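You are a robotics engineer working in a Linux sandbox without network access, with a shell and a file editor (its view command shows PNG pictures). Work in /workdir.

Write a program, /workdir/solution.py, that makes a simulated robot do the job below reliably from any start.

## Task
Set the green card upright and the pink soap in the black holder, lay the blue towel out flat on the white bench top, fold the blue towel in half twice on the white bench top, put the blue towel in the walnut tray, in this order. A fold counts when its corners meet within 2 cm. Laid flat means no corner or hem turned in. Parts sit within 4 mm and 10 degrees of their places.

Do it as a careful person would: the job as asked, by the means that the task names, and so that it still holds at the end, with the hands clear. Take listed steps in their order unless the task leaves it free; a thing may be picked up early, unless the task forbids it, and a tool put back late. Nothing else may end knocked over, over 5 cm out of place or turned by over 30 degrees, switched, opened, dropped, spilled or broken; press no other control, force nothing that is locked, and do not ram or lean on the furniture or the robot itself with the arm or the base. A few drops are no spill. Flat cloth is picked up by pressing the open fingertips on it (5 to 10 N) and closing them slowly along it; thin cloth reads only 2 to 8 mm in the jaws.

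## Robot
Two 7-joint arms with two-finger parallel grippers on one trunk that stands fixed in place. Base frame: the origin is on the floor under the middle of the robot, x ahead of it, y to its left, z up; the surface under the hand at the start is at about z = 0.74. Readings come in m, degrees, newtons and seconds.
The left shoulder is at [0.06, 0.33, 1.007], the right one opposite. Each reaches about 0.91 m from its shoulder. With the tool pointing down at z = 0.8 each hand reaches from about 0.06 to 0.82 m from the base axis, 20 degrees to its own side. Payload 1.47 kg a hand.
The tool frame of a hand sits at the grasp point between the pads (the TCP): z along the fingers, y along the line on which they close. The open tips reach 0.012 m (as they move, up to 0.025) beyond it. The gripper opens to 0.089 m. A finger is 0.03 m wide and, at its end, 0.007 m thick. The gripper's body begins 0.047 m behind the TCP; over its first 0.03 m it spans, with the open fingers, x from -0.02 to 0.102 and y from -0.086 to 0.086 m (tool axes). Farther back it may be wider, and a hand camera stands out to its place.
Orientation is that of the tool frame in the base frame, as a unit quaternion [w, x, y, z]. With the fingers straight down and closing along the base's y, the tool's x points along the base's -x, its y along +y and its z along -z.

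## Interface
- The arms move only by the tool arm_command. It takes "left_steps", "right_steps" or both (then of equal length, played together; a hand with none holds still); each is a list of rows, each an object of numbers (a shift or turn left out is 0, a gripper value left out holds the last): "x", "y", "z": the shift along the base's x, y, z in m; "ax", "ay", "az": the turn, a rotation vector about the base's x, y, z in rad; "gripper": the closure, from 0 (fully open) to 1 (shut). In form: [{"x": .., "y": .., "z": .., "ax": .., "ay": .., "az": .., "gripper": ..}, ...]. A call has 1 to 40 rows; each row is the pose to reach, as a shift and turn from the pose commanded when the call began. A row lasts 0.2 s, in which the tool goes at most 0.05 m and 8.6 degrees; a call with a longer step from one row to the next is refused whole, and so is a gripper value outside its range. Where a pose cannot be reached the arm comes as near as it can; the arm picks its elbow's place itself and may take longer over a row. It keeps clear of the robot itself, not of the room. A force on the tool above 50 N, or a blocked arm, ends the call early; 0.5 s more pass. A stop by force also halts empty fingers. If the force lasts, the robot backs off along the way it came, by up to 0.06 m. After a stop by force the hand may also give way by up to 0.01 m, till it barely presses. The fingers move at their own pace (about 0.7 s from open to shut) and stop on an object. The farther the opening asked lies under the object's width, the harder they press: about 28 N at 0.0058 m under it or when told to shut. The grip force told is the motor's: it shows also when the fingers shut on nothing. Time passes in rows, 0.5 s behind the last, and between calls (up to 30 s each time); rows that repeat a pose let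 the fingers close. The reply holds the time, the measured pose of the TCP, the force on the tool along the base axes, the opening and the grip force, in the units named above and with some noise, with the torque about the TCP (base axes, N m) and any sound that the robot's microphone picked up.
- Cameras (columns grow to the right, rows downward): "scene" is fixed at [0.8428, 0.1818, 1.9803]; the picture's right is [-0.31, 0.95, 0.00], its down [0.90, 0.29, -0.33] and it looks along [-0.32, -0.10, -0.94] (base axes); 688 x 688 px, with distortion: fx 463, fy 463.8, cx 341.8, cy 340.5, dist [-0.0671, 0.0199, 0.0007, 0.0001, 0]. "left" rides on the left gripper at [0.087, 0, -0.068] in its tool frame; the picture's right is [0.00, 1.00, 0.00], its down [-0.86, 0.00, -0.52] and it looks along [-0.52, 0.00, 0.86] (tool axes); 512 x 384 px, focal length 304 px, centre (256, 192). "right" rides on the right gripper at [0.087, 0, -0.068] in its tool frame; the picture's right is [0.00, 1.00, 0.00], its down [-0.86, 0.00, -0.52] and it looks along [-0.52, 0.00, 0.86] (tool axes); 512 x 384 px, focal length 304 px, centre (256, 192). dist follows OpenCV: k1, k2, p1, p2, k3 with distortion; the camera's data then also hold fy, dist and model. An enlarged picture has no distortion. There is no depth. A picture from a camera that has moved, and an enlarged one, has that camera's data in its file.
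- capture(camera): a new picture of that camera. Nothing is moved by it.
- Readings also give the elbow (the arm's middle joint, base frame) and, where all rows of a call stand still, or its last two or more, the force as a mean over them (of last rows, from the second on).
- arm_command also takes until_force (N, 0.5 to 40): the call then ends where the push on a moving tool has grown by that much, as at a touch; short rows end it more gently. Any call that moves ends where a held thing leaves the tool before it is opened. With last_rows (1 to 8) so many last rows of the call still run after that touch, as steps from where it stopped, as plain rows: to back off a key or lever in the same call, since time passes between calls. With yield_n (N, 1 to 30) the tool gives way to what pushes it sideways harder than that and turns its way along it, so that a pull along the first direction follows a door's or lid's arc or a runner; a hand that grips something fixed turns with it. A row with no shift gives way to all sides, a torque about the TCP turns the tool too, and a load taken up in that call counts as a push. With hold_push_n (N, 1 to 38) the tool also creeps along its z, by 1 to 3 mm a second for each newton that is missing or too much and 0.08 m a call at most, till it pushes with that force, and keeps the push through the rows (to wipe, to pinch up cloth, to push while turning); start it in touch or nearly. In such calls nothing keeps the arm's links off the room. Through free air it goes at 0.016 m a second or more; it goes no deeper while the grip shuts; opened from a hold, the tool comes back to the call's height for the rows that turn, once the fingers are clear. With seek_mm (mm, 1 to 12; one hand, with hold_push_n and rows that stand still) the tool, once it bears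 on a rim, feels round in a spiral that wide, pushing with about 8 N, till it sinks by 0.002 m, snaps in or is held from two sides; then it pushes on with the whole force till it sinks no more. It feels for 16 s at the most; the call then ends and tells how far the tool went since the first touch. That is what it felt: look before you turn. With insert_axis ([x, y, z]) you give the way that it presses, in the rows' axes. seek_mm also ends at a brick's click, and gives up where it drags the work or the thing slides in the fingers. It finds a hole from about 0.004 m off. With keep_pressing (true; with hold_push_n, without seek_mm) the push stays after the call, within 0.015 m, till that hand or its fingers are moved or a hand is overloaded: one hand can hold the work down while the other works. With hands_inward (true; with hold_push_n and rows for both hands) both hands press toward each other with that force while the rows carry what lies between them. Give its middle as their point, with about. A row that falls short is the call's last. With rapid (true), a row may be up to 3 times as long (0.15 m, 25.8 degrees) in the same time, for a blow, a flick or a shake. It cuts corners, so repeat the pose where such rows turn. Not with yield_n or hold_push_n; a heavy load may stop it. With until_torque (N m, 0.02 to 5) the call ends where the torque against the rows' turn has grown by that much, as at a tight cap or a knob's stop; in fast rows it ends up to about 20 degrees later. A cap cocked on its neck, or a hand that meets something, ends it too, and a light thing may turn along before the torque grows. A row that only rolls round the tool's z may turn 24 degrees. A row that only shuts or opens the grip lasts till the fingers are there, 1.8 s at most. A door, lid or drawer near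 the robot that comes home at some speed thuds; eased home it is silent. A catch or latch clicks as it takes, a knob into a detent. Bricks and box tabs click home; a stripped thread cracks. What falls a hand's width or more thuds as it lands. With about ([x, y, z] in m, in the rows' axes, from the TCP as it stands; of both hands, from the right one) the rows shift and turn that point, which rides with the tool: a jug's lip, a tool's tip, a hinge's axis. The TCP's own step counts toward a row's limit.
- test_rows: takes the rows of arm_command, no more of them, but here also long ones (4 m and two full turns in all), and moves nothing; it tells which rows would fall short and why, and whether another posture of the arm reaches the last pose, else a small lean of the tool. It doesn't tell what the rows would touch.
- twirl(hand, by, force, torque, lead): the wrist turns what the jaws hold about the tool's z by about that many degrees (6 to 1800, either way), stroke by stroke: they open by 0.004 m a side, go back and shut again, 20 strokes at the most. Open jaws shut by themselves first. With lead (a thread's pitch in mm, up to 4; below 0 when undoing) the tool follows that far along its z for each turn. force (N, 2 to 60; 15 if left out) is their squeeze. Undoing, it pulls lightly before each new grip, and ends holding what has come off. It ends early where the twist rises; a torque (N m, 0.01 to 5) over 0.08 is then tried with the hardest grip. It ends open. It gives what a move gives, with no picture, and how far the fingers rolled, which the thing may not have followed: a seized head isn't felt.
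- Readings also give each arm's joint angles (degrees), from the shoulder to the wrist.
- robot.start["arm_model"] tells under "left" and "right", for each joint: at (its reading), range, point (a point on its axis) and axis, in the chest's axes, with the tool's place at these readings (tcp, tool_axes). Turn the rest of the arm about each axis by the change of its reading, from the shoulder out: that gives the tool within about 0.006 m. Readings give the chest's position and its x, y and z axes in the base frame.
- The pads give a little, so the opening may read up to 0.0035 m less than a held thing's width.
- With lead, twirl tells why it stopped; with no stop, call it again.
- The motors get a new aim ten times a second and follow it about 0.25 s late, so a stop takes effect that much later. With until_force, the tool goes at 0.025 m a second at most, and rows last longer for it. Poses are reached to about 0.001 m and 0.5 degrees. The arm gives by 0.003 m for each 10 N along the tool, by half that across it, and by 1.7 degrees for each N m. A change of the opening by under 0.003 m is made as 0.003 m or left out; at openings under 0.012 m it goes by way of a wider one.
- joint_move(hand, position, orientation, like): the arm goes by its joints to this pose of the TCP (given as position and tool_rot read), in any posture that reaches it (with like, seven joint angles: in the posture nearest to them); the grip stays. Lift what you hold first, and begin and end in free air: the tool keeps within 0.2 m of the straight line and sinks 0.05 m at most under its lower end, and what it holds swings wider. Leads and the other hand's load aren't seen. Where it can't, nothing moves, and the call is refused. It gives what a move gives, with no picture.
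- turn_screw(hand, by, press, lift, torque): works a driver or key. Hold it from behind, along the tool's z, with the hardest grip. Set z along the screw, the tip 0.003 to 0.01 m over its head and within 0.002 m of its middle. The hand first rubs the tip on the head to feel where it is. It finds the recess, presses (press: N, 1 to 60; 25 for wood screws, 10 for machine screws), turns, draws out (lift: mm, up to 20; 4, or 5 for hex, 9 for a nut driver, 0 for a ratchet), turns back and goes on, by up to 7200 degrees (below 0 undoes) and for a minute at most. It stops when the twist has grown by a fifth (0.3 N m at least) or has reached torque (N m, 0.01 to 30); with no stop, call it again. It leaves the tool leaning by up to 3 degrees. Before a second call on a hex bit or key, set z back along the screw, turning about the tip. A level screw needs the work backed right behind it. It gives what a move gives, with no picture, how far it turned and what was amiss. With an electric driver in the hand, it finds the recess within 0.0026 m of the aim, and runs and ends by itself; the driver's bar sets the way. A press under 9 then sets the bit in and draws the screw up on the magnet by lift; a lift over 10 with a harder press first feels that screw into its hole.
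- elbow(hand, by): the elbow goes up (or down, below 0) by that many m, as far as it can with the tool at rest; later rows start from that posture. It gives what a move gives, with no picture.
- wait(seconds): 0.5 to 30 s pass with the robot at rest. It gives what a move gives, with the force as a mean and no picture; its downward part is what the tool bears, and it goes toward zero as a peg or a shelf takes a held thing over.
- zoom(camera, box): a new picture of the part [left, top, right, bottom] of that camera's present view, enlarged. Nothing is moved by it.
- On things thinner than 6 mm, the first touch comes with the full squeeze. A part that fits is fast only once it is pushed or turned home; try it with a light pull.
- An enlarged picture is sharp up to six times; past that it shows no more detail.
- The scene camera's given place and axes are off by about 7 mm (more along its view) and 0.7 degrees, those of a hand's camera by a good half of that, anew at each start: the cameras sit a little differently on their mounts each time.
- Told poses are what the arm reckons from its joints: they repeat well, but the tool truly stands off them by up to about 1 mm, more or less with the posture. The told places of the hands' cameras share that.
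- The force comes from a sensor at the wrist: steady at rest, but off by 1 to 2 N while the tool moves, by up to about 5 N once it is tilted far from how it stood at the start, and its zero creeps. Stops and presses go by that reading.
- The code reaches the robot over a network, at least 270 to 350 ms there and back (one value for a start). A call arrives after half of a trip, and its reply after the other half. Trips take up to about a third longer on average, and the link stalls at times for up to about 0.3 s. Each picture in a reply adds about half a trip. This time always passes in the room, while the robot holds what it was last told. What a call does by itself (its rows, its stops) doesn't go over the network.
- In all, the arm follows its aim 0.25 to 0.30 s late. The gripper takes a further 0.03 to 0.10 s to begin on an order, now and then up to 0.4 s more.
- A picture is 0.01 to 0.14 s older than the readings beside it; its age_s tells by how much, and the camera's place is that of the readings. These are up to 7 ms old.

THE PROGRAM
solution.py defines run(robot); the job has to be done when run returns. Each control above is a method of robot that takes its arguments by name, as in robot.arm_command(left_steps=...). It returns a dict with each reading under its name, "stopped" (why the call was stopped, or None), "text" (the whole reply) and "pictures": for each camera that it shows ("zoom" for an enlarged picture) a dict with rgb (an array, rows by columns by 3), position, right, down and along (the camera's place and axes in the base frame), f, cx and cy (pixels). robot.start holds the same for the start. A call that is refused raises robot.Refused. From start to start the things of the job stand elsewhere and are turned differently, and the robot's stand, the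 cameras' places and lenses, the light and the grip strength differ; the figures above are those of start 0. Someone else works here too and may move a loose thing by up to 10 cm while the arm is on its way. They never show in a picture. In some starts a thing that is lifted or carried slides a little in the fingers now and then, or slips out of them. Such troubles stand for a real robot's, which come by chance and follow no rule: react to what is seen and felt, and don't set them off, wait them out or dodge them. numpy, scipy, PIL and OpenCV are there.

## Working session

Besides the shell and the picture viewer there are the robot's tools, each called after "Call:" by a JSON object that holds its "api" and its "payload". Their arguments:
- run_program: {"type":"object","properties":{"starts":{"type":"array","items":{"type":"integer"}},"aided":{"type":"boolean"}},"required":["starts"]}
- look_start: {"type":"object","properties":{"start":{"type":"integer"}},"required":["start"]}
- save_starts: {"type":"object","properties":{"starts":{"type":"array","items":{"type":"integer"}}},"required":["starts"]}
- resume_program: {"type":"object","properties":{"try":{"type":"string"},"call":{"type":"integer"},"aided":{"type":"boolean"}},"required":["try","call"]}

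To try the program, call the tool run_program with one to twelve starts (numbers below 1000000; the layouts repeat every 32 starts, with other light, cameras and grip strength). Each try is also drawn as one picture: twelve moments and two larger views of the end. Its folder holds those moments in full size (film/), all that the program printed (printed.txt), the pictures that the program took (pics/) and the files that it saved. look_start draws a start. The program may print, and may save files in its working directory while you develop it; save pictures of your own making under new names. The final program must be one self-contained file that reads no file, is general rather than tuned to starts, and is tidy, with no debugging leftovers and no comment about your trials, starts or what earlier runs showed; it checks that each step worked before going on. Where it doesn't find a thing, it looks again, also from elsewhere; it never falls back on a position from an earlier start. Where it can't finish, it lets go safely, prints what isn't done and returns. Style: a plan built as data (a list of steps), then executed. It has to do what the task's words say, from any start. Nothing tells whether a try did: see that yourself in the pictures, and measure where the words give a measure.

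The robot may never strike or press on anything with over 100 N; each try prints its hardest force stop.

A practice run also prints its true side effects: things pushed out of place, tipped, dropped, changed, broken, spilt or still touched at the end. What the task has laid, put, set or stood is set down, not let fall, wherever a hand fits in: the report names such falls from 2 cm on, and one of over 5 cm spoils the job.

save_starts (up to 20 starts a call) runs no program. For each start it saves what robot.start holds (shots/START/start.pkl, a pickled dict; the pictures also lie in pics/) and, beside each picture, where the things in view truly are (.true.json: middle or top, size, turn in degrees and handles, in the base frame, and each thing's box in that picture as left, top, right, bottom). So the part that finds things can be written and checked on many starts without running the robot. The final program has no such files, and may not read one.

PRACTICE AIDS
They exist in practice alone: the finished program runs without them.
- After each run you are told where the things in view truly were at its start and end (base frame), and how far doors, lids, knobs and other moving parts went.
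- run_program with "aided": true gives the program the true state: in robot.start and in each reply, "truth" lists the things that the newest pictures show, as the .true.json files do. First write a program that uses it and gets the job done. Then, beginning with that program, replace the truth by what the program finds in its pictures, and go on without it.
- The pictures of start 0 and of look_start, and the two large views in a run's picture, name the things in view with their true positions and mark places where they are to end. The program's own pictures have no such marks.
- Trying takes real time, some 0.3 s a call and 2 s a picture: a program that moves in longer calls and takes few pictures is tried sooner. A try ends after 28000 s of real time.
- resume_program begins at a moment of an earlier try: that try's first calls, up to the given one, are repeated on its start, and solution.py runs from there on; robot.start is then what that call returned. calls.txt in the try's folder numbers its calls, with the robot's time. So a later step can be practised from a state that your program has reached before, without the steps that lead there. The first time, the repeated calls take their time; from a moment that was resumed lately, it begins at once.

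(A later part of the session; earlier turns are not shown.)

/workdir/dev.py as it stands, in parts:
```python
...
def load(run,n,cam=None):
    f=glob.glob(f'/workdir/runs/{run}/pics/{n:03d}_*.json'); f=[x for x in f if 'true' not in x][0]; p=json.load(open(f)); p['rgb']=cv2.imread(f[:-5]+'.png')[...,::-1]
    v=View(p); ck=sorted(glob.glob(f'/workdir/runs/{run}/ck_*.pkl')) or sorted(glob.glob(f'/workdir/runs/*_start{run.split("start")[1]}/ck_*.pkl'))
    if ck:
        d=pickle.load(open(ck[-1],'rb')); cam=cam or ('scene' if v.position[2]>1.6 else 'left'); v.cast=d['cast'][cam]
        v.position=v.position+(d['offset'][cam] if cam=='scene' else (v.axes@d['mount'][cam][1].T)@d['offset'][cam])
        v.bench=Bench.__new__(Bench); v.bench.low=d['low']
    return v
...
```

```bash
cd /workdir; cat src/h_cloth.py
```

```text
# ---------------------------------------------------------------- handling cloth

SIDE = {"left": 1, "right": -1}


class Room:
    """The free part of the bench."""

    def __init__(self, station):
        self.bench = station.bench
        self.shoulders = {h: chain.shoulder[:2] for h, chain in station.rig.chain.items()}
        self.grid = grid = Grid(self.bench.low - 0.4, self.bench.high + 0.3, 0.004)
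        cells = np.insert(grid.places(np.ones(grid.shape, bool)), 2, TOP, axis=1)
        clutter = KDTree(np.vstack([station.clutter, (9, 9)])).query(cells[:, :2], distance_upper_bound=0.02)[0] < 0.01
        holder, tray = (np.all(np.abs(station.where(shape).inward(cells)[:, :2]) < shape.size[:2] / 2 + extra, axis=1)
                        for shape, extra in ((HOLDER, 0.006), (TRAY, 0.0)))
        self.space, self.headroom = self.distances(clutter | holder | tray), self.distances(clutter | holder)

    def distances(self, taken):
        taken = ndimage.binary_fill_holes(taken.reshape(self.grid.shape))
        return (ndimage.distance_transform_edt(~taken) - ndimage.distance_transform_edt(taken)) * self.grid.cell

    def apart(self, places):
        """How far the arms, seen from above, keep from each other with the hands at these places."""
        gaps = []
        for hand in HANDS:
            arm, point = places[hand] - self.shoulders[hand], places[other(hand)] - self.shoulders[hand]
            share = np.clip(np.sum(arm * point, 1) / np.sum(arm * arm, 1), 0.0, 1.0)
            crossed = (SIDE[hand] * (arm[:, 0] * point[:, 1] - arm[:, 1] * point[:, 0]) > 0) & (share < 1)
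            gaps.append(np.linalg.norm(point - share[:, None] * arm, axis=1) * np.where(crossed, -1, 1))
        return np.min(gaps, axis=0)

    def site(self, length, widths, reaches, pairs=(), yaws=range(-45, 46, 5), overhang=0.0, bare=None):
        """The best place for a patch of cloth with these widths along its length, after its cost.

        Each of `reaches` is a hand, a point of the patch and how far from the shoulder that may lie at most;
        each of `pairs` gives points at which the two hands have to be at once. The back end may overhang the bench.
        Where `bare` is given, only that point has to lie on the bare bench, and the rest may lie over the tray."""
        patch = np.array(list(product(np.linspace(-0.5, 0.5, 13), repeat=2)))
        patch *= np.column_stack([np.full(len(patch), length), np.interp(patch[:, 0], np.linspace(-0.5, 0.5, len(widths)), widths)])
        centres = self.bench.low + np.array(list(product(np.arange(0.08, 0.42, 0.01), np.arange(0.3, 1.05, 0.01))))
        centres = centres[self.grid.read(self.space, centres) > 0.4 * self.grid.read(self.space, centres).max()]
        options = []
        for yaw in yaws:
            axes = turn(UP * math.radians(yaw))[:2, :2]
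            points = centres[:, None] + patch @ axes.T
            space = self.grid.read(self.space, points).min(1)
            margin = self.bench.margin(points[:, patch[:, 0] >= overhang - length / 2]).min(1)
            cost = 3 * np.maximum(0.06 - space, 0) + 0.002 * abs(wrap(yaw, 180)) + 4 * np.maximum(0.29 - points[..., 0].min(1), 0)
            if bare is not None:
                space = np.minimum(self.grid.read(self.headroom, points).min(1) - 0.01,
                                   self.grid.read(self.space, centres + axes @ bare) - 0.06)
                margin = np.minimum(margin, self.bench.margin(centres + axes @ bare) - 0.05)
            cost += (100 * np.maximum(0.008 - space, 0) + 400 * np.maximum(-0.01 - space, 0)
                     + 100 * np.maximum(0.015 - margin, 0) + 3 * np.maximum(0.05 - margin, 0))
            for hand, point, limit in reaches:
                reach = np.linalg.norm(centres + axes @ point - self.shoulders[hand], axis=1)
                cost += 2 * np.maximum(reach - limit + 0.1, 0) + 25 * np.abs(reach - np.clip(reach, 0.29, limit))
            for pair in pairs:
                cost += 15 * np.maximum(0.2 - self.apart({h: centres + axes @ point for h, point in pair.items()}), 0)
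            options.append((cost.min(), yaw, centres[cost.argmin()]))
        cost, yaw, centre = min(options, key=lambda option: option[0])
        return cost, Frame.level(at_height(centre, TOP), yaw)


class Pinch:
    """Where and how cloth is taken. The fingers close across `hem`, which points from the grip along the held edge.

    The hand shifts by `sweep` while they close, so that one finger can stand still."""

    def __init__(self, place, hem, opening=0.05, force=8.0, tilt=(0.0, 0.0), height=0.008, sweep=(0.0, 0.0)):
        self.place, self.hem, self.tilt, self.sweep = (np.array(v, float) for v in (place, hem, tilt, sweep))
        self.opening, self.force, self.height = opening, force, height

    @classmethod
    def at(cls, corner, along):
        """Across the one of a corner's hems that runs nearest to `along`."""
        hem, side = sorted(corner.edges, key=lambda edge: -edge @ along)
        return cls(corner.tip + 0.019 * hem + 0.021 * side, hem)


class Cloth:
    """Sees, pinches, carries and lays the towel."""

    def __init__(self, station):
        self.station, self.rig, self.eyes = station, station.rig, station.eyes
        self.holding = station.pinching
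        self.centre, self.yaw = None, 0.0
        self.tray_slid = self.layered = False

    def make_room(self, points, wanted):
        """Slides the tray a little aside, but only once, where it is nearer to these points than is wanted. Returns whether."""
        tray = self.station.where(TRAY)
        local = tray.inward(np.insert(points, 2, TOP, axis=1))[:, :2]
        way, room = -np.sign(local[:, 1].mean()) * tray.axes[:, 1], Room(self.station)
        log('  tray gap', np.linalg.norm(np.maximum(np.abs(local) - TRAY.size[:2] / 2, 0), axis=1).min())  # DEV
        if (self.tray_slid or np.linalg.norm(np.maximum(np.abs(local) - TRAY.size[:2] / 2, 0), axis=1).min() > wanted
                or room.grid.read(room.headroom, TRAY.points(tray) + 0.04 * way).min() < 0.005):
            return False

        def fingers():
            return Pinch((self.station.where(TRAY).origin + 0.065 * way)[:2], way[:2], 0.07, height=0.005)

        _, facing, hand = min((*self.approach(h, fingers()), h) for h in HANDS)
        self.hover({hand: fingers()}, {hand: facing})
        self.station.look_again(TRAY)
        pose = self.pose_for(hand, fingers(), facing)
        self.rig.go({hand: [pose.but(UP * 0.03)]})
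        if not self.rig.move({hand: [pose]}, 0.025, until_force=4):
            self.tray_slid = True
            self.rig.go({hand: [self.rig.leaning(hand, pose.but(shift * way), way[:2]) for shift in (0.06, 0.045)]}, 0.04)
        self.rig.rise([hand], TOP + 0.14)
        self.station.survey()
        return True

    def park(self, but=(), back=0.0):
        self.station.park([h for h in HANDS if h not in self.holding and h not in but], back)

    def look(self, z=TOP + 0.005):
        """The towel's silhouette in the scene camera, with the free hands out of the way."""
        self.park()
        for _ in range(3):
            if self.centre is None:
                self.centre = self.find()
            view = self.eyes.look("scene", self.station.level_points(self.centre - 0.27, self.centre + 0.27, 2))
            outline = Outline(view, self.centre, 0.36, z)
            dev_outline(self, view, outline)  # DEV
            if outline.area < 0.008:
                self.centre = None
                continue
            self.centre = (outline.border.min(0) + outline.border.max(0)) / 2
            if view.inside(view.project(np.insert(outline.border, 2, TOP, axis=1)), 3).mean() > 0.97:
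                break
        if self.centre is None:
            raise Trouble("the blue towel is not to be seen")
        self.station.heap = outline.points[::9]
        return outline

    def sheet(self, z):
        """The silhouette of the flat or folded towel, and its corners."""
        outline = self.look(z)
        corners = outline.sheet(self.yaw)
        self.yaw = angle_of(corners[2].tip + corners[3].tip - corners[0].tip - corners[1].tip)
        return outline, corners

    def find(self):
        bench = self.station.bench
        for back in (0.0, 0.1):
            self.park(back=back)
            outline = Outline(self.eyes.look("scene"), (bench.low + bench.high) / 2, 0.72)
            if outline.area > 0.008:
                return outline.points.mean(0)
        raise Trouble("the blue towel is not to be seen")

    def pose_for(self, hand, pinch, facing):
        """The open fingertips just over the cloth, both equally high unless the pinch has a tilt."""
        pose = Pose(at_height(pinch.place, TOP + pinch.height), angle_of(pinch.hem) + facing, pinch.tilt, pinch.opening)
        pose = self.rig.leaning(hand, pose, pinch.hem)
        return pose.but(UP * 0.012 * abs(pose.axes[2, 0]), opening=pinch.opening)

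    def passable(self, hand, pose):
        """The pose, leaning as the arm needs it and raised over what stands on the bench."""
        obstacles = self.station.obstacles()
        for lift in np.arange(0.0, 0.06, 0.004):
            raised = self.rig.leaning(hand, pose.but(UP * lift))
            if raised.clearance(obstacles, 0.05) > 0.008:
                break
        if lift: log('  raised', hand, lift)  # DEV
        return raised

    def effort(self, hand, pose):
        roll = abs(self.rig.roll(hand, pose))
        return (roll / 180 + 0.3 * max(roll - 160, 0) + 10 * (roll > 172) + (np.linalg.norm(pose.lean) / 14) ** 2
                + 2000 * self.rig.chain[hand].overreach(pose.position, pose.lean))

    def approach(self, hand, pinch):
        """The better way round for the hand at a pinch, after its cost; above 10 it is not to be had."""
        options, obstacles = [], self.station.obstacles()
        for facing in (180, 0):
            pose = self.pose_for(hand, pinch, facing)
            cost = (self.effort(hand, pose) + (facing == 0) + 1500 * max(0.008 - pose.clearance(obstacles, pinch.opening), 0)
                    + 500 * max(0.022 - self.station.bench.margin(pinch.place), 0))
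            options.append((cost + (self.hindrance({hand: pose}) if other(hand) in self.holding else 0.0), facing))
        return min(options)

    def hindrance(self, poses):
        """What it costs that the arms come close to each other at these poses, or over them."""
        return 250 * max(0.05 - min(self.rig.gap({h: pose.but(UP * z) for h, pose in poses.items()}) for z in (0.0, 0.11)), 0)

    def crowding(self, pinches):
        return self.hindrance({h: self.pose_for(h, pinch, self.approach(h, pinch)[1]) for h, pinch in pinches.items()})

    def close_look(self, hand, corner, z=TOP + 0.005, within=0.035):
        """A corner as the hand's camera shows it, or None where it is not near its expected place."""
        view = self.eyes.look(hand, self.station.level_points(corner.tip - within - 0.04, corner.tip + within + 0.04, 2))
        outline = Outline(view, corner.tip, within + 0.065, z)
        near = [c for c in outline.corners if np.linalg.norm(c.tip - corner.tip) < within and c.inward @ corner.inward > 0.85]
        dev_corner(self, hand, view, outline, corner, near)  # DEV
        return near[0] if near else None

    def close_looks(self, corners, hands, z, within=0.035, needed=None):
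        """Two corners as these hands' cameras show them; one that is not seen has moved with the other."""
        seen = {h: self.close_look(h, corner, z, within) if h in hands else None for h, corner in corners.items()}
        if not (seen[needed] if needed else any(seen.values())):
            raise Trouble("a corner of the towel is not where it was")
        return {h: seen[h] or corner.moved(seen[other(h)].tip - corners[other(h)].tip) for h, corner in corners.items()}

    def layers(self, camera, corner, z):
        """At a corner of the folded towel: the tip of the top layer, and the tips that stand out furthest."""
        middle = corner.tip + 0.025 * corner.inward
        view = self.eyes.look(camera, self.station.level_points(middle - 0.075, middle + 0.075, 2))
        top, outer = Outline(view, middle, 0.1, z).layers(corner.inward)
        dev_layers(self, camera, view, corner, z, top, outer)  # DEV
        return top, outer

    def hover(self, pinches, facings):
        self.park(but=pinches)
        self.rig.travel({h: self.pose_for(h, p, facings[h]).but(z=TOP + 0.1, opening=p.opening) for h, p in pinches.items()})

    def take_corners(self, corners, hems):
        """Hovers over corners, looks at them closely and pinches each across a hem. Returns them as last seen."""
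        pinches = {h: Pinch.at(corner, hems[h]) for h, corner in corners.items()}
        facings = {h: self.approach(h, pinch)[1] for h, pinch in pinches.items()}
        self.hover(pinches, facings)
        closer = {h: self.close_look(h, corner) for h, corner in corners.items()}
        if not all(closer.values()):
            raise Trouble("a corner of the towel is not where it was")
        self.pinch({h: Pinch.at(corner, hems[h]) for h, corner in closer.items()}, facings)
        return closer

    def pinch(self, pinches, facings, feel=False):
        """Lowers the open fingertips, presses them on the cloth and closes them slowly."""
        poses = {h: self.pose_for(h, pinch, facings[h]) for h, pinch in pinches.items()}
        above = {h: self.rig.leaning(h, pose.but(z=TOP + 0.06, opening=pose.opening)) for h, pose in poses.items()}
        self.rig.go({h: [above[h]] + [poses[h]] * (not feel) for h in poses}, 0.12)
        if feel:
            self.rig.move({h: [pose] for h, pose in poses.items()}, 0.025, until_force=3)
        shares = np.r_[np.zeros(4), np.linspace(0, 1, 10 if any(p.sweep.any() for p in pinches.values()) else 4)[1:]]
        rows = {h: [self.rig.pose(h).but(at_height(p.sweep * min(1.1 * share, 1), 0.0), opening=p.opening * (1 - share))
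                    for share in shares] for h, p in pinches.items()}
        self.holding.update(facings)
        self.rig.play(rows, hold_push_n=max(p.force for p in pinches.values()))
        show(self.rig, 'pinched lean %s' % [round(np.linalg.norm(p.lean)) for p in poses.values()])  # DEV
        self.check_grips()

    def walk(self, hand, pinch, facing, step):
        """Presses the open fingertips on the top layer and moves it by a step, first with one finger, then with the other."""
        pose, shares = self.pose_for(hand, pinch, facing), np.r_[np.zeros(3), np.linspace(0, 1, 11), 1.0]
        self.rig.go({hand: [pose]}, 0.12)
        self.rig.play({hand: [pose.but(at_height(step * share, 0.0), opening=pinch.opening - np.linalg.norm(step) * (1 - abs(1 - 2 * share)))
                              for share in shares]}, hold_push_n=pinch.force)
        self.rig.rise([hand], TOP + 0.1, 0.1)

    def empty_hands(self):
        return [h for h in self.holding if self.rig.opening(h) < 0.0018]

    def check_grips(self):
        if self.empty_hands():
            raise Trouble("the fingers hold no cloth")

    def let_go(self, hands, opening=0.05, sweep=np.zeros(3)):
        """Opens the hands and lifts them. With a sweep the rear fingers tip the held edge over that way."""
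        paths = {h: [self.rig.leaning(h, self.rig.pose(h).but(sweep, opening=opening))] * 2 for h in hands}
        if paths:
            self.rig.play(self.rig.sample(paths, 0.048))
            for hand in paths:
                self.holding.pop(hand, None)
            self.rig.rise(paths, TOP + 0.14)

    def put_down(self):
        """Lowers whatever cloth is held onto free bench and lets go of it."""
        self.let_go(self.empty_hands())
        try:
            if self.holding and (self.edge()[0][2] > TOP + 0.05 or self.station.bench.margin(self.edge()[0]) < 0.02):
                self.park()
                site = Room(self.station).site(0.34, [0.3], [(h, (0.1, SIDE[h] * 0.1), 0.7) for h in self.holding])[1]
                self.raise_grips()
                self.centre = site.origin[:2]
                self.carry(site, [(-0.05, 0.35), (0.1, 0.035)], 0.2 * (len(self.holding) - 1))
        finally:
            self.let_go(self.holding)

    def edge(self):
        """The middle, direction and span of what the hands hold."""
        places = [self.rig.position(h) for h in HANDS if h in self.holding]
        line = places[0] - places[-1]
        return np.mean(places, 0), wrap(angle_of(line) - 90), np.linalg.norm(line[:2])

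    def path(self, stops, twist=0.0):
        """The holding hands' poses through these stops: each a middle, a direction and a span of the held edge."""
        middle, yaw, span = self.edge()
        last, line = np.r_[middle, yaw if len(self.holding) == 2 else stops[0][1], span], []
        for index, (middle, yaw, span) in enumerate(stops):
            stop = np.r_[middle, yaw, span]
            count = math.ceil(max(np.linalg.norm((stop - last)[:3]) / 0.085, abs(stop[3] - last[3]) / 20, 1))
            line += [(last + share * (stop - last), (1 - share) * (index == 0)) for share in np.linspace(0, 1, count + 1)[1:]]
            last = stop
        paths = {}
        for hand, facing in self.holding.items():
            places = [stop[:3] + at_height(SIDE[hand] * stop[4] / 2 * across(direction(stop[3])), 0.0) for stop, _ in line]
            azimuths = np.array([self.rig.chain[hand].azimuth(place) for place in places])
            rolls = np.array([stop[3] for stop, _ in line]) - 90 * SIDE[hand] + facing + twist - azimuths
            rolls = np.unwrap(np.r_[self.rig.roll(hand, self.rig.pose(hand)), rolls], period=360)
            rolls = np.clip(rolls[1:] + (rolls[0] - rolls[1]) * np.array([lag for _, lag in line]), -160, 160)
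            paths[hand] = [self.passable(hand, Pose(*pose)) for pose in zip(places, azimuths + rolls)]
        return paths

    def carry(self, site, stops, span=0.0, twist=0.0):
        """Takes the held edge along a site's middle line, through stops given by their place along it and height."""
        self.rig.go(self.path([(site.outward((x, 0.0, z)), wrap(site.yaw, 180), span) for x, z in stops], twist), 0.22)
        self.check_grips()

    def raise_grips(self, z=TOP + 0.11):
        self.rig.go({h: [self.rig.leaning(h, self.rig.pose(h).but(z=max(z, self.rig.position(h)[2])))] for h in self.holding}, 0.15)
        self.rig.raise_elbows(self.holding)
        self.check_grips()

    def stretch(self, limit):
        """Draws the hands apart till the cloth is taut. Returns the span."""
        middle, yaw, _ = self.edge()
        stopped = self.rig.move(self.path([(middle, yaw, limit)]), 0.025, until_force=2)
        show(self.rig, f'stretched {self.edge()[2]:.3f}')  # DEV
        self.check_grips()
        return self.edge()[2] if stopped else limit
```

```bash
cd /workdir; cat src/i_flat.py src/k_plan.py
```

```text
# ---------------------------------------------------------------- laying the towel out

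class Spreader:
    """Lays the towel out flat: it finds its way to the two corners of a short hem, lifts them and draws the rest out."""

    SHORT, LONG = 0.31, 0.44   # the most that the grips on a short and on a long hem are apart
    HALF = np.array([LENGTH, WIDTH]) / 2

    def __init__(self, cloth):
        self.cloth, self.rig, self.station = cloth, cloth.rig, cloth.station
        self.twists = cycle((0, 70, -70, 180))
        self.doubts, self.failed = {}, []
        self.room = self.site = self.trails = self.kept = None

    def choose_site(self):
        self.room = Room(self.station)
        self.trails = {h: self.trail_site(h) for h in HANDS}
        reaches = [(h, (end * (LENGTH / 2 - 0.04), SIDE[h] * 0.13), limit) for h in HANDS for end, limit in ((1, 0.82), (-1, 0.72))]
        cost, self.site = self.room.site(LENGTH, [WIDTH], reaches)
        log('  flat site', round(cost, 2), self.site.origin[:2].round(2), round(self.site.yaw))  # DEV

    def trail_site(self, anchor):
        """Where one hand can draw the towel out behind it so that the other gets at its corners, after the cost."""
        free = other(anchor)
        reaches = [(anchor, (0.21, 0.0), 0.68), (anchor, (-0.25, 0.0), 0.8), (free, (0.2, 0.0), 0.76), (free, (0.02, 0.0), 0.72)]
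        pairs = [{anchor: (-0.25, 0.0), free: point} for point in ((0.02, 0.06), (0.02, -0.06), (0.2, 0.0))]
        return self.room.site(0.52, [0.1, 0.24, 0.24], reaches, pairs, range(-180, 180, 10), 0.09)

    def wide_site(self, anchor, span):
        """Where the hands can lay a long hem or a diagonal so that the free hand then gets at the next corner, after the cost."""
        widths, options = [0.24 if span > self.LONG else span + 0.04, span + 0.04], []
        for way in (-1, 1):
            ends = [{h: (x, SIDE[h] * way * span / 2) for h in HANDS} for x in (-0.19, 0.13)]
            corner = (-0.1, SIDE[anchor] * way * (widths[0] / 2 - 0.02))
            reaches = [(h, end[h], limit) for h in HANDS for end, limit in zip(ends, (0.85, 0.8))] + [(other(anchor), corner, 0.77)]
            yaws = np.arange(-60, 61, 10) + 90 * (1 - way)
            options.append(self.room.site(0.29, widths, reaches, ends + [{**ends[1], other(anchor): corner}], yaws, bare=corner))
        return min(options, key=lambda option: option[0])

    def cost(self, hand, corner, along):
        tried = sum(np.linalg.norm(place - corner.tip) < 0.012 for place in self.failed)
        return self.cloth.approach(hand, Pinch.at(corner, along))[0] + corner.doubt + 3 * tried

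    def take(self, corners, hems):
        self.failed += [corner.tip for corner in corners.values()]
        self.doubts.update({h: corner.doubt for h, corner in corners.items()})
        self.doubts.update({h: corner.doubt for h, corner in self.cloth.take_corners(corners, hems).items()})
        self.cloth.raise_grips()
        self.failed.clear()
        dev_held(self.cloth)  # DEV

    def take_pair(self, outline):
        """Takes two free corners, if there are such; best those that a whole short hem joins."""
        options = []
        for left, right in product([c for c in outline.corners if c.doubt < 2.5], repeat=2):
            span, along = np.linalg.norm(right.tip - left.tip), unit(right.tip - left.tip)
            if span > 0.19 and along[1] < 0.4:
                corners, hems = {"left": left, "right": right}, {"left": along, "right": -along}
                cost = (sum(self.cost(h, corners[h], hems[h]) + corners[h].doubt + 10 * (1 - (corners[h].edges @ hems[h]).max())
                            for h in HANDS) + 3 * (1 + along[1]) + 80 * max(0.28 - span, 0) + 4 * (span > self.SHORT)
                        + self.cloth.crowding({h: Pinch.at(corners[h], hems[h]) for h in HANDS}))
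                options.append((cost, corners, hems))
        cost, corners, hems = min(options, key=lambda option: option[0], default=(99, None, None))
        log('  pair', round(cost, 1), np.round([o[0] for o in options], 1))  # DEV
        if cost < 16:
            self.take(corners, hems)
        return cost < 16

    def handicap(self, hand):
        """How much worse this hand is placed than the other to draw the towel out."""
        return 2 * max(self.trails[hand][0] - self.trails[other(hand)][0], 0)

    def take_on_top(self, pinches):
        """Makes the handiest of these pinches on top of the heap. Returns the hand."""
        options = [(*self.cloth.approach(h, pinch), h, pinch) for h in HANDS for pinch in pinches]
        _, facing, hand, pinch = min(options, key=lambda option: option[0] + self.handicap(option[2]))
        self.cloth.hover({hand: pinch}, {hand: facing})
        self.cloth.pinch({hand: pinch}, {hand: facing}, feel=True)
        return hand

    def peel(self):
        """Takes the top layer alone at the open corner of a folded towel."""
        self.cloth.layered = False
        corner = self.cloth.sheet(TOP + 0.012)[1][3]
        tip = self.cloth.layers("scene", corner, TOP + 0.015)[0]
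        hand = self.take_on_top([Pinch(tip + 0.02 * hem + 0.026 * side, hem, 0.04, 5.0) for hem, side in permutations(corner.edges)])
        self.doubts[hand] = 1.0
        self.cloth.raise_grips()
        dev_held(self.cloth)  # DEV

    def take_first(self, outline):
        """Takes a free corner, if there is one."""
        options = [(self.cost(h, c, hem) + self.handicap(h), h, c, hem) for h in HANDS for c in outline.corners for hem in c.edges]
        cost, hand, corner, hem = min(options, key=lambda option: option[0], default=(99, None, None, None))
        if cost < 10:
            self.take({hand: corner}, {hand: hem})
        return cost < 10

    def take_second(self, outline, reach=1.0, limit=17):
        """Takes another corner with the free hand, best one that a short hem joins to the held one."""
        anchor, = self.cloth.holding
        hand, held, options = other(anchor), self.rig.position(anchor)[:2], []
        for corner in outline.corners:
            span = np.linalg.norm(held - corner.tip)
            for hem in corner.edges if 0.16 < span < reach and corner.doubt < 5 else []:
                joined = hem @ unit(held - corner.tip) > 0.85
                cost = corner.doubt + 2 * (not joined) + 4 * (span > self.SHORT) + 60 * max(0.225 - span, 0)
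                options.append((cost + self.cost(hand, corner, hem), corner, hem))
        cost, corner, hem = min(options, key=lambda option: option[0], default=(99, None, None))
        dev_trail(self.cloth, outline, 'second')  # DEV
        log('  second', round(cost, 1), np.round([o[0] for o in options], 1))  # DEV
        if cost < limit:
            self.take({hand: corner}, {hand: hem})
        return cost < limit

    def haul(self, outline):
        """Draws the heap to where both hands get at it, and so also changes its shape."""
        goal = self.room.site(0.34, [0.3], [(h, (0.1, 0.0), 0.68) for h in HANDS])[1].origin[:2]
        depth = ndimage.distance_transform_edt(outline.mask) * outline.grid.cell
        places = outline.grid.places((depth > 0.025) & (depth < 0.035))
        middle = outline.points.mean(0)
        way = goal - middle if np.linalg.norm(goal - middle) > 0.05 else direction(np.random.uniform(0, 360)) * 0.08
        hand = self.take_on_top([Pinch(places[np.argmax(places @ way)], direction(angle), 0.06) for angle in (0, 45, 90, 135)])
        pose = self.rig.pose(hand).but(lean=(0.0, 0.0))
        self.rig.go({hand: [self.rig.leaning(hand, pose.but(at_height(way * share, 0.0), z=TOP + z))
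                            for share, z in ((0.1, 0.07), (0.9, 0.07), (1.0, 0.03))]}, 0.15)
        self.cloth.let_go([hand])

    def trail(self):
        """Lets the towel hang from one corner and draws it out over the bench."""
        anchor, = self.cloth.holding
        site = self.trails[anchor][1]
        self.cloth.park()
        self.cloth.raise_grips()
        self.cloth.carry(site, [(0.21, 0.55), (0.2, 0.5), (-0.2, 0.08), (-0.25, 0.04)], twist=next(self.twists) * -SIDE[anchor])
        self.cloth.centre = site.origin[:2]

    def hang(self):
        """Lifts the two held corners and finds out how far apart they are."""
        start = max(-0.29, 0.2 - self.site.origin[0])
        self.cloth.carry(self.site, [(-0.1, 0.3), (start, 0.46)], float(np.clip(self.cloth.edge()[2] - 0.02, 0.2, 0.36)))
        return self.cloth.stretch(0.5)

    def lay_wide(self, span):
        """Lays a long hem or a diagonal down, so that the other corners show, and keeps one end of it."""
        sites = {h: self.wide_site(h, span) for h in HANDS}
        self.kept = min(HANDS, key=lambda h: sites[h][0] + self.doubts[h] + (h == self.kept))
        log('  wide', self.kept, {h: (round(c, 1), s.origin[:2].round(2).tolist(), round(s.yaw)) for h, (c, s) in sites.items()})  # DEV
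        site, drop = sites[self.kept][1], 0.27 if span < self.LONG else 0.23
        stops = [(-0.17, 0.4), (-0.19, drop + 0.01), (-0.1, drop - 0.025), (-0.04, drop - 0.08), (0.09, 0.06), (0.13, 0.025)]
        self.cloth.carry(site, stops, span - 0.01)
        self.cloth.centre = site.origin[:2]
        self.cloth.let_go([other(self.kept)])

    def draw_out(self, span):
        """Draws the towel, held by a short hem, away from the robot onto the bench; its lower hem meets the top trailing."""
        start, end = self.site.inward(self.cloth.edge()[0])[0], LENGTH / 2 - 0.045
        stops = [(start + 0.01, 0.43), (start + 0.12, 0.395), (start + 0.2, 0.33), (end - 0.05, 0.06), (end, 0.014)]
        self.cloth.carry(self.site, stops, span - 0.006)
        self.cloth.let_go(HANDS, sweep=0.035 * self.site.axes[:, 0])
        self.cloth.centre, self.cloth.yaw = self.site.origin[:2], wrap(self.site.yaw, 180)

    def advance(self):
        """One move towards a flat towel, by what the hands hold. Returns whether it ended with the towel drawn out."""
        if self.cloth.layered:
            self.peel()
        elif not self.cloth.holding:
            outline = self.cloth.look()
            if not self.take_pair(outline) and not self.take_first(outline):
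                self.haul(outline)
        elif len(self.cloth.holding) == 1:
            self.trail()
            self.take_second(self.cloth.look())
        else:
            span = self.hang()
            if span < 0.285:
                self.draw_out(span)
                return True
            self.lay_wide(span)
            outline = self.cloth.look()
            spare = sum(corner.doubt < 1 for corner in outline.corners) > 1
            if not self.take_second(outline, self.SHORT, 7 if spare else 14) and spare:
                self.cloth.let_go(list(self.cloth.holding))
        return False

    def lies_flat(self):
        outline, corners = self.cloth.sheet(TOP + 0.005)
        tips = np.array([corner.tip for corner in corners])
        spans = np.linalg.norm(tips[[0, 1, 2, 3, 0, 1]] - tips[[1, 2, 3, 0, 2, 3]], axis=1)
        full = np.array([WIDTH, LENGTH] * 2 + [math.hypot(WIDTH, LENGTH)] * 2)
        scale = np.clip(np.median(spans / full), 0.985, 1.015)
        filled = outline.area / cv2.contourArea(tips.astype(np.float32))
        log('  flat?', ((spans / scale - full) * 1000).round(), round(scale, 3), round(filled, 3))  # DEV
        dev_measure(self, tips)  # DEV
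        return np.all(np.abs(spans / scale - full) < 0.013) and 0.96 < filled < 1.04

    def spread(self):
        self.choose_site()
        if self.cloth.make_room(self.site.outward(self.station.level_points(-self.HALF, self.HALF) - UP * TOP)[:, :2], 0.022):
            self.choose_site()
        for _ in range(12):
            try:
                if self.advance():
                    return
            except Trouble as trouble:
                show(self.rig, f'trouble {trouble}')  # DEV
                self.cloth.let_go(self.cloth.empty_hands())
        raise Trouble("no short hem of the towel could be taken")


# ---------------------------------------------------------------- the plan

PATIENCE = 3000.0   # the seconds after which the work is not begun anew


class Step(NamedTuple):
    words: str
    act: Callable
    check: Callable
    tries: int
    builds_on_last: bool = False
    lasts: Callable = None


def plan(fitter, spreader, folder):
    return [Step("get ready", fitter.station.prepare, fitter.station.ready, 3),
            Step("set the green card upright in the black holder", partial(fitter.place, CARD_PART),
                 partial(fitter.seated, CARD_PART), 10, lasts=partial(fitter.in_holder, CARD_PART)),
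            Step("set the pink soap in the black holder", partial(fitter.place, SOAP_PART),
                 partial(fitter.seated, SOAP_PART), 10, lasts=partial(fitter.in_holder, SOAP_PART)),
            Step("lay the blue towel out flat", spreader.spread, spreader.lies_flat, 40),
            Step("fold the blue towel in half", folder.first_fold, folder.folded_once, 12, builds_on_last=True),
            Step("fold the blue towel in half again", folder.second_fold, folder.folded_twice, 10, builds_on_last=True),
            Step("put the blue towel in the walnut tray", folder.put_away, folder.in_tray, 6, builds_on_last=True)]


def attempt(action):
    """What an action returns, or None where it went wrong."""
    try:
        return action()
    except Exception as trouble:
        log('TROUBLE', trouble if isinstance(trouble, Trouble) else traceback.format_exc())  # DEV
        print("trouble:", trouble)
        return None


def execute(steps, station, cloth):
    """Works through the steps, going back as far as a failure has undone them. Returns those that are left."""
    index, tries = 0, [0] * len(steps)
    index = dev_begin(station, cloth)  # DEV
    while index < len(steps) and tries[index] < steps[index].tries:
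        step = steps[index]
        if station.rig.state["clock"] > PATIENCE and not step.builds_on_last:
            break
        tries[index] += 1
        dev_step(station, cloth, index, step)  # DEV
        attempt(step.act)
        attempt(cloth.put_down)
        attempt(station.survey)
        if attempt(step.check):
            index += 1
        else:
            log('FAILED', step.words)  # DEV
            while steps[index].builds_on_last and not attempt(steps[index - 1].check):
                index -= 1
        index = next((i for i, done in enumerate(steps[:index]) if done.lasts and not attempt(done.lasts)), index)
    return steps[index:]


def run(robot):
    station = Station(robot)
    fitter, cloth = Fitter(station), Cloth(station)
    left = execute(plan(fitter, Spreader(cloth), Folder(cloth)), station, cloth)
    for action in (fitter.put_back, cloth.put_down, station.park):
        attempt(action)
    dev_end(station, cloth, left)  # DEV
    for step in left:
        print("not done:", step.words)
```

```bash
cd /workdir; cat src/j_fold.py; cat lg.sh lg2.sh pc.py t50.py t51.py t42.py
```

```text
# ---------------------------------------------------------------- folding the towel and putting it away

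class Folder:
    """Folds the near end of the flat towel onto the far end, then its right side onto its left, and puts it in the tray."""

    DRAG = 0.01               # how far a fold draws the lower layers towards the crease
    SPRING = (0.040, 0.064)   # how far an edge springs forward when it is let go, in the first and the second fold
    TILT = 14.0               # with this tilt one fingertip is on the bench and the other on the pile
    BITE = 0.08               # the opening at which the folded towel is taken
    FLOOR = 0.005             # the height of the tray's floor
    MEET = 0.017              # how far apart corners may look that meet
    ALONE = 25.0              # what it costs that one hand makes the second fold
    ENDS = [0, 1, 2, -3, -2, -1]   # of the points along a side, those where the fingers go
    LIFT = [(0.04, 0.075, -10)]
    BEYOND = [(0.21, 0.075, -38)]
    LAY = [(0.1, 0.075, -38), (0.06, 0.045, -35), (0.047, 0.022, -10)]

    def __init__(self, cloth):
        self.cloth, self.rig, self.station, self.eyes = cloth, cloth.rig, cloth.station, cloth.eyes
        self.spring, self.overhang, self.close_lag = self.SPRING[1], 0.0, None

    def arch(self, starts, ends, shares, leans):
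        """Poses on the arches along which the hands turn cloth over; they come upright on the way, but for `leans`."""
        paths = {h: [] for h in starts}
        for (hand, start), share in product(starts.items(), shares):
            way = ends[hand] - start.position
            position = (start.position + way * (share + (1 - math.cos(math.pi * share)) / 2) / 2
                        + UP * 0.35 * np.linalg.norm(way) * math.sin(math.pi * share))
            lean = (1 - share) * start.lean + share * leans.get(hand, 0.0)
            paths[hand].append(self.cloth.passable(hand, start.but(position=position, lean=lean)))
        return paths

    def turn_over(self, bases, aim, z, leans):
        """Carries the held edge over to two corners and lets go where `aim` says. Returns the corners as seen on the way."""
        starts = {h: self.rig.pose(h) for h in self.cloth.holding}
        self.rig.go(self.arch(starts, aim(bases), np.linspace(0.1, 0.7, 6), leans), 0.12)
        self.cloth.check_grips()
        bases = self.cloth.close_looks(bases, starts, z, 0.05)
        self.rig.go(self.arch(starts, aim(bases), (0.8, 0.9, 1.0), leans), 0.08)
        self.cloth.check_grips()
        dev_over(self, bases)  # DEV
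        self.cloth.let_go(starts)
        self.cloth.layered = True
        return bases

    def pull(self, corners, way):
        """The shift by which the flat towel is drawn in by its near hem, so that the folds are in reach and have room."""
        room, (near_left, near_right, far_right, far_left) = Room(self.station), (corner.tip for corner in corners)
        space = partial(room.grid.read, room.space)
        cloth = np.linspace(np.linspace(near_left, near_right, 15), np.linspace(far_left, far_right, 15), 21)

        def cost(shift):
            moved, swept = cloth + shift, min(space(cloth + share * shift).min() for share in np.linspace(0.2, 1, 5))
            far, reach = moved[-1, :, 0].max(), np.linalg.norm(moved[10, [-1, 0]] - list(room.shoulders.values()), axis=1)
            return (100 * (max(0.004 - swept, 0) + max(0.19 - moved[0, :, 0].min(), 0) + max(0.05 - room.bench.margin(moved[10]).min(), 0))
                    + 10 * max(0.045 - space(moved[10:, -1][self.ENDS]).min(), 0)
                    + 10 * max(0.02 - space(moved[10:, -1]).min(), 0) + 2 * max(0.03 - space(moved[10:, 0]).min(), 0)
                    + max(far - 0.605, 4 * (0.605 - far)) + 2 * max(reach.max() - 0.72, 0) + abs(shift @ across(way)))

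        return min((back * (side * across(way) - way) for back in np.arange(0, 0.25, 0.01) for side in np.linspace(-0.24, 0.24, 13)), key=cost)

    def first_fold(self):
        near_left, near_right, far_right, far_left = corners = self.cloth.sheet(TOP + 0.005)[1]
        hem, way = unit(near_right.tip - near_left.tip), direction(self.cloth.yaw)
        self.cloth.take_corners({"left": near_left, "right": near_right}, {"left": hem, "right": -hem})
        span, pull, self.close_lag = self.cloth.edge()[2], self.pull(corners, way), None
        log('  pull', (pull @ way).round(3), (pull @ across(way)).round(3))  # DEV
        self.rig.go({h: [self.cloth.passable(h, self.rig.pose(h).but(at_height(pull * share, 0.0), z=TOP + 0.025))
                         for share in (0.1, 0.55, 1.0)] for h in HANDS}, 0.15)

        def aim(bases):
            side = unit(bases["left"].tip - bases["right"].tip)
            centre = (bases["left"].tip + bases["right"].tip) / 2 + self.SPRING[0] * across(side)
            return {h: at_height(centre + SIDE[h] * span / 2 * side, TOP + 0.017) for h in HANDS}

        shift = pull - way * self.DRAG
        self.cloth.centre = self.cloth.centre + shift + way * LENGTH / 4
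        self.turn_over({"left": far_left.moved(shift), "right": far_right.moved(shift)}, aim, TOP + 0.005, {})

    def far_pinch(self, depth, near, far):
        """A grip on both layers at the right side of the once folded towel, that far from the open corner."""
        hem = unit(near.tip - far.tip)
        inward = across(-hem)
        return Pinch(far.tip + depth * hem + 0.017 * inward, hem, tilt=self.TILT * inward, height=0.017, sweep=0.021 * inward)

    def near_pinch(self, lean, swing, near, far):
        """The grip by the crease on that side, swung round and leaning away from the other hand."""
        hem = unit(near.tip - far.tip)
        line = direction(angle_of(-hem) + swing)
        return Pinch(near.tip - 0.028 * hem + 0.019 * across(-hem), line, tilt=lean * line, height=0.013, sweep=0.021 * across(line))

    def share_out(self, near, far, way):
        """The grip of each hand for the second fold, the far one first, and which way round it is. One hand may have to do."""
        options = []
        choices = [(abs(swing) / 15, {h: partial(self.far_pinch, 0.022), other(h): partial(self.near_pinch, lean, swing)})
                   for h, lean, swing in product(HANDS, range(0, 33, 8), (0, -20, -40, 20))]
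        for cost, grips in choices + [(self.ALONE, {h: partial(self.far_pinch, 0.045)}) for h in HANDS]:
            pinches = {h: grip(near, far) for h, grip in grips.items()}
            costs, facings = zip(*(self.cloth.approach(h, pinch) for h, pinch in pinches.items()))
            starts = {h: self.cloth.pose_for(h, pinches[h], facing) for h, facing in zip(grips, facings)}
            paths = self.arch(starts, {h: start.position + at_height(0.21 * way, 0.04) for h, start in starts.items()},
                              (0.0, 0.5, 1.0), {h: pinches[h].tilt for h in list(grips)[1:]})
            stages = [dict(zip(grips, poses)) for poses in zip(*paths.values())]
            stages.append({h: self.rig.leaning(h, start.but(z=TOP + 0.13)) for h, start in starts.items()})
            cost += (sum(costs) + sum(self.cloth.effort(h, path[-1]) for h, path in paths.items())
                     + 600 * max(0.035 - min(self.rig.gap(stage, False) for stage in stages), 0)
                     + 40 * max(-min(self.rig.gap(stage) for stage in stages), 0))
            options.append((cost, grips, dict(zip(grips, facings))))
        log('  second fold', [(round(o[0], 1), {h: g.args for h, g in o[1].items()}, o[2]) for o in sorted(options, key=lambda option: option[0])[:1]])  # DEV
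        return min(options, key=lambda option: option[0])[1:]

    def second_fold(self):
        self.cloth.make_room(self.right_side()[self.ENDS], 0.028)
        near_left, near_right, far_right, far_left = self.cloth.sheet(TOP + 0.01)[1]
        way = across(direction(self.cloth.yaw))
        grips, facings = self.share_out(near_right, far_right, way)
        far, near = next(iter(grips)), other(next(iter(grips)))
        self.cloth.hover({h: grip(near_right, far_right) for h, grip in grips.items()}, facings)
        ends = self.cloth.close_looks({near: near_right, far: far_right}, grips, TOP + 0.008, needed=far)
        pinches = {h: grip(ends[near], ends[far]) for h, grip in grips.items()}
        self.cloth.pinch(pinches, facings)
        depth = (pinches[far].place - ends[far].tip) @ pinches[far].hem - 0.002
        depths = {far: depth, near: depth + self.cloth.edge()[2]}

        def aim(bases):
            hem = unit(bases[near].tip - bases[far].tip)
            return {h: at_height(bases[far].tip + depths[h] * hem + self.spring * across(hem), TOP + 0.06) for h in grips}

        shift = way * self.DRAG / 2
        self.cloth.centre = self.cloth.centre + shift + way * WIDTH / 4
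        bases = {near: near_left.moved(shift), far: far_left.moved(shift)}
        base = self.turn_over(bases, aim, TOP + 0.01, {h: pinch.tilt for h, pinch in pinches.items() if h == near})[far]
        corner = far_left.moved(base.tip - far_left.tip)
        self.overhang, self.close_lag = ((self.cloth.layers(far, corner, TOP + 0.015)[1] - base.tip) @ way).max(), None
        log('  overhang %.1f' % (self.overhang * 1000))  # DEV
        self.spring += np.clip(self.overhang - 0.004, -0.008, 0.016) / 2
        self.even_out()

    def lag(self, z):
        """The open corner of the pile, and how far the top layer stays behind it."""
        corner = self.cloth.sheet(z)[1][3]
        top, outer = self.cloth.layers("scene", corner, z)
        return corner, ((outer - top) @ across(direction(self.cloth.yaw))).max()

    def even_out(self):
        """Lifts the pile by its crease and lays it down again a little aside, which lets the top layer catch up."""
        def aside(towel):
            return towel @ Frame.level((0.0, -0.065, 0.0), 0)

        for limit in (0.012, 0.0145):
            corner, lag = self.lag(TOP + 0.018)
            dev_state(self, 'lag %.1f' % (lag * 1000))  # DEV
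            if lag < limit or self.overhang > self.MEET:
                return
            room, path = Room(self.station), self.right_side() - 0.085 * across(direction(self.cloth.yaw))
            if min(room.grid.read(room.space, path).min(), room.bench.margin(path).min()) < 0.025:
                return self.smooth(corner, 0.0)
            hand, towel = self.take_crease(aside, self.LAY)
            self.rig.go({hand: self.carrying(hand, self.cloth.holding[hand], towel, self.LIFT)}, 0.12)
            self.lay(hand, aside(towel))

    def smooth(self, corner, floor):
        """Walks the top layer out to the open corner with two fingertips, in strokes, till it follows no further."""
        along = direction(self.cloth.yaw)
        way, lags = across(along), [1.0, 1.0]

        def stroke(top):
            return Pinch(top - 0.027 * along - 0.034 * way, -along, 0.042, 4.0, height=floor + 0.018)

        _, facing, hand = min((*self.cloth.approach(h, stroke(corner.tip)), h) for h in HANDS)
        while True:
            self.cloth.hover({hand: stroke(corner.tip - 0.01 * way)}, {hand: facing})
            top, outer = self.cloth.layers(hand, corner, TOP + floor + 0.018)
            self.close_lag = ((outer - top) @ way).max()
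            lags.append(self.close_lag)
            if lags[-1] < 0.0125 or lags[-1] > lags[-3] - 0.003 or len(lags) > 6:
                return
            self.cloth.walk(hand, stroke(top), facing, min(lags[-1] - 0.003, 0.016) * way)
            corner = corner.moved(outer[1] - corner.tip)

    def spread(self, corner, z):
        """How far apart the layers' tips are at a corner. The slant view adds to the lag, so one seen from close by counts."""
        top, outer = self.cloth.layers("scene", corner, z)
        if self.close_lag is not None:
            way = across(direction(self.cloth.yaw))
            top = top + way * np.clip(((outer - top) @ way).max() - self.close_lag - 0.001, 0.0, 0.01)
        return distance_matrix([top, *outer], outer).max()

    def folded(self, sides, open_corners, z):
        """Whether the towel has its near, right, far and left side of these lengths, and its corners meet."""
        outline, corners = self.cloth.sheet(z)
        tips = np.array([corner.tip for corner in corners])
        lengths, filled = np.linalg.norm(tips - np.roll(tips, -1, 0), axis=1), outline.area / cv2.contourArea(tips.astype(np.float32))
        log('  sides', (lengths * 1000).round(1), 'filled %.3f yaw %.0f' % (filled, self.cloth.yaw), tips.mean(0).round(3))  # DEV
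        dev_measure(self, tips)  # DEV
        log('  plain', outline.plain)  # DEV
        return (np.all(np.abs(lengths - sides) < 0.02) and 0.94 < filled < 1.16 and outline.plain
                and all(self.spread(corners[index], z) < self.MEET for index in open_corners))

    def folded_once(self):
        """Whether the first fold is good, and leaves room for the fingers beside it."""
        if not self.folded((0.295, 0.215, 0.3, 0.215), (2, 3), TOP + 0.01):
            return False
        room = Room(self.station)
        return not self.cloth.tray_slid or room.grid.read(room.space, self.right_side()[self.ENDS]).min() > 0.018

    def right_side(self):
        _, near, far, _ = self.cloth.sheet(TOP + 0.01)[1]
        return np.linspace(near.tip, far.tip, 12)

    def folded_twice(self, floor=0.0):
        return self.folded((0.14, 0.217, 0.14, 0.217), (3,), TOP + floor + 0.018) and self.overhang < self.MEET

    def crease_pinch(self, towel):
        """The grip on the middle of the second crease: one finger holds the pile down while the other pushes the crease up."""
        along, inward = towel.axes[:2, :2].T
        return Pinch(towel.origin[:2] + (self.BITE / 2 - 0.008) * inward, -along, self.BITE, 10.0,
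                     self.TILT * inward, 0.015, (self.BITE - 0.02) / 2 * inward)

    def bed(self, towel):
        """Where the middle of the crease is to lie in the tray."""
        tray = self.station.where(TRAY)
        return Frame.level(tray.origin, towel.yaw + wrap(tray.yaw - towel.yaw, 180)) @ Frame.level((0.0, -WIDTH / 4, 0.0), 0)

    def carrying(self, hand, facing, towel, stops):
        """Poses of the hand that holds the crease, each by its distance from the place of the crease, its height and its lean."""
        return [self.rig.leaning(hand, Pose(towel.outward((0.0, y, z)), towel.yaw + facing - 180, lean * towel.axes[:2, 1]),
                                 towel.axes[:2, 0]) for y, z, lean in stops]

    def take_crease(self, bed, stops):
        """Pinches all layers at the second crease, with the hand that best carries it to a bed. Returns the hand and the crease."""
        _, near, far, _ = (corner.tip for corner in self.cloth.sheet(TOP + 0.015)[1])
        towel, options = Frame.level(at_height((near + far) / 2, TOP), angle_of(far - near)), []
        for hand in HANDS:
            cost, facing = self.cloth.approach(hand, self.crease_pinch(towel))
            path = self.carrying(hand, facing, towel, self.LIFT) + self.carrying(hand, facing, bed(towel), stops)
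            options.append((cost + sum(self.cloth.effort(hand, pose) for pose in path) + 3 * (hand == "left"), hand, facing))
        log('  carrier', options)  # DEV
        _, hand, facing = min(options)
        self.cloth.hover({hand: self.crease_pinch(towel)}, {hand: facing})
        outline = Outline(self.eyes.look(hand), towel.origin, 0.08, TOP + 0.015)
        edge = towel.inward(np.insert(outline.border[outline.known], 2, TOP, axis=1))
        edge = edge[(np.abs(edge[:, 0]) < 0.04) & (np.abs(edge[:, 1]) < 0.025), 1]
        if len(edge) < 8:
            raise Trouble("the towel's crease is not where it was")
        towel.origin += np.median(edge) * towel.axes[:, 1]
        self.cloth.pinch({hand: self.crease_pinch(towel)}, {hand: facing})
        if self.rig.opening(hand) < 0.012:
            self.spread_crease(hand, towel)
            raise Trouble("the fingers hold only some of the layers")
        return hand, towel

    def spread_crease(self, hand, towel):
        """Lets go of the crease the way it was taken."""
        pose, travel = self.rig.pose(hand), self.BITE - 0.02
        self.rig.play({hand: [pose.but(-towel.axes[:, 1] * share * travel / 2, opening=0.02 + share * travel)
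                              for share in (0.25, 0.5, 0.75, 1.0)]})
        self.cloth.let_go([hand], self.BITE)

    def lay(self, hand, bed, approach=()):
        """Lays the pile down, crease last; the fingers lean so that the hanging layers do not shift."""
        self.rig.go({hand: self.carrying(hand, self.cloth.holding[hand], bed, [*approach, *self.LAY])}, 0.08)
        self.cloth.check_grips()
        self.cloth.centre, self.cloth.yaw = bed.outward((0.0, WIDTH / 4, 0.0))[:2], bed.yaw
        self.close_lag = None
        self.spread_crease(hand, bed)

    def put_away(self):
        hand, towel = self.take_crease(self.bed, self.BEYOND + self.LAY)
        path = partial(self.carrying, hand, self.cloth.holding[hand])
        self.rig.go({hand: path(towel, self.LIFT) + path(self.bed(towel), self.BEYOND)}, 0.12)
        self.cloth.check_grips()
        self.station.look_again(TRAY)
        self.lay(hand, self.bed(towel), self.BEYOND)
        corner, lag = self.lag(TOP + self.FLOOR + 0.018)
        dev_state(self, 'tray lag %.1f' % (lag * 1000))  # DEV
        if lag > 0.0145:
            self.smooth(corner, self.FLOOR)

    def in_tray(self):
        self.station.look_again(TRAY)
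        border = np.insert(self.cloth.look(TOP + 0.02).border, 2, TOP, axis=1)
        over = (np.abs(self.station.where(TRAY).inward(border)) - TRAY.size / 2)[:, :2].max()
        log('  over the rim', round(over * 1000, 1))  # DEV
        return over < -0.004 and self.folded_twice(self.FLOOR)
#!/bin/bash
# lg.sh RUN [starts]
r=$1; shift
for d in runs/${r}_start*; do s=${d##*start}; if [ $# -gt 0 ] && ! [[ " $* " == *" $s "* ]]; then continue; fi; echo "== $s"; grep -v -E '^(in hand|   err|lowered|true up)' $d/log.txt | sed -E 's/F=\[[^]]*\] //g; s/ +/ /g; s/; the commanded.*one//' | cut -c1-${W:-170}; done
#!/bin/bash
F='survey|close|pinched|again|HELD|raised|TRAIL|plain|tray gap|flat site|in hand|TEXT|load |seated'
W=${W:-175} ./lg.sh "$@" | grep -v -E "$F" | sed -E 's/np.float64//g; s/stopped in row [0-9]+ //; s/\((left|right) hand\): the force on the tool changed by as mu[ch]* *//; s/ rt[0-9]+//; s/ l: p=.*//' | uniq
# pc.py H COLS run:first-last ...  -> sheet of the pictures made by those calls
import sys,glob
from mont import *
a=sys.argv[1:]; H=int(a.pop(0)); cols=int(a.pop(0)); ims=[]; names=[]
for spec in a:
    run,rs=spec.split(':'); d=glob.glob('runs/'+run.replace('_','_start'))[0]
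    calls=[int(l.split()[0]) for l in open(d+'/calls.txt') if l.split()[-1] in('zoom','capture')]
    fs=[f for f in sorted(glob.glob(d+'/pics/*.png'),key=lambda f:int(f.split('/')[-1].split('_')[0])) if '/000_' not in f]
    calls=calls[len(calls)-len(fs):] if len(fs)<len(calls) else calls
    for r in rs.split(','):
        lo,hi=(list(map(int,r.split('-')))*2)[:2]
        for c,f in zip(calls,fs):
            if lo<=c<=hi: ims.append(cv2.imread(f)); names.append(f'{run}:{c}')
    print(run,len(calls),len(fs))
ims=[cv2.resize(i,(int(i.shape[1]*H/i.shape[0]),H),interpolation=cv2.INTER_AREA) for i in ims]
mont(ims,'v/a.png',cols,1,names)
exec(open('/workdir/dev.py').read())
import sys
def loadp(f):
    p=json.load(open(f)); p['rgb']=cv2.imread(f[:-5]+'.png')[...,::-1]; return View(p)
for f in ['runs/136_start90/pics/000_scene.json','runs/136_start90/pics/004_scene.json']:
    v=loadp(f); b=Bench(v); print(b.low, b.low+b.SIZE/2, v.position)
grid = Grid((-0.1, -1.5), (1.4, 1.5), 0.005)
laid,seen=grid.from_above(v,TOP)
cv2.imwrite('v/a.png',cv2.resize(np.ascontiguousarray(laid.transpose(1,0,2)[::-1,::-1,::-1]),None,fx=2,fy=2))
import glob,re,sys
from mont import *
ims=[];names=[]
lo,hi=float(sys.argv[2]),float(sys.argv[3])
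for d in sorted(glob.glob(f'runs/{sys.argv[1]}_*')):
    L=open(d+'/log.txt').read().split('\n'); span=None
    for i,l in enumerate(L):
        m=re.search(r'stretched ([0-9.]+)',l)
        if m: span=float(m[1]); j=i
        m=re.search(r'flat site ([0-9.]+) (\[.*\]) (-?\d+)',l)
        if m: site=m[2]+m[3]
        if 'flat?' in l and span and lo<span<hi:
            n=int(re.search(r'look (\d+)',L[i-1])[1]); ok='FAILED' not in L[i+2]
            how=[x.strip().split()[0] for x in L[max(j-12,0):j] if x.startswith(('  pair','  second'))][-1:]
            held=[x for x in L[:j] if 'HELD' in x][-1]
            print(d[5:],n,span,site,'OK' if ok else 'X ',how,held,l[7:50])
            if not ok: ims.append(cv2.resize(cv2.imread(f'{d}/o_{n:03d}.png')[40:-40,40:-40],(300,300))); names.append(f'{d[14:]}:{n} {span}')
            span=None
mont(ims[:30],'v/a.png',6,1,names)
import glob,re,ast,numpy as np
rows=[]
for f in sorted(glob.glob('runs/*/log.txt')):
    run=f.split('/')[1]
    if int(run[:3])<100: continue
    last=None; over=None
    for l in open(f):
        m=re.search(r'TRUE top-base L,R (\[\[.*?\]\]) z (\[.*?\])',l)
        if m: last=ast.literal_eval(m[1]); zz=ast.literal_eval(m[2]); over=None
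        m=re.search(r'OVER rel (\[\[.*?\]\]).*(\[[0-9., ]*\])\s*$',l)
        if m: over=m[1],m[2]
        m=re.search(r'layers \d+ (left|right) est .* true (\[\[.*?\]\]) SPREAD ([0-9.]+)',l)
        if m and over and last:
            t=ast.literal_eval(m[2])
            if len(t)==3: rows.append((last[1][1],t[1][1]-t[2][1],run,last,zz,t,m[3],over[1]))
            over=None
for r in sorted(rows): print(*r)
```

```bash
cd /workdir; ls shots | wc -l; ls shots/0/ shots/0/pics; python3 -c "
import json
for t in json.load(open('shots/0/pics/000_scene.true.json')): print(t)
" | cut -c1-400; ls runs | wc -l; ls runs/136_start90/pics | head
```

```text
32
shots/0/:
pics
start.pkl

shots/0/pics:
000_left.json
000_left.png
000_left.true.json
000_right.json
000_right.png
000_right.true.json
000_scene.json
000_scene.png
000_scene.true.json
time_s
things
222
000_left.json
000_left.png
000_right.json
000_right.png
000_scene.json
000_scene.png
004_scene.json
004_scene.png
006_zoom.json
006_zoom.png
```

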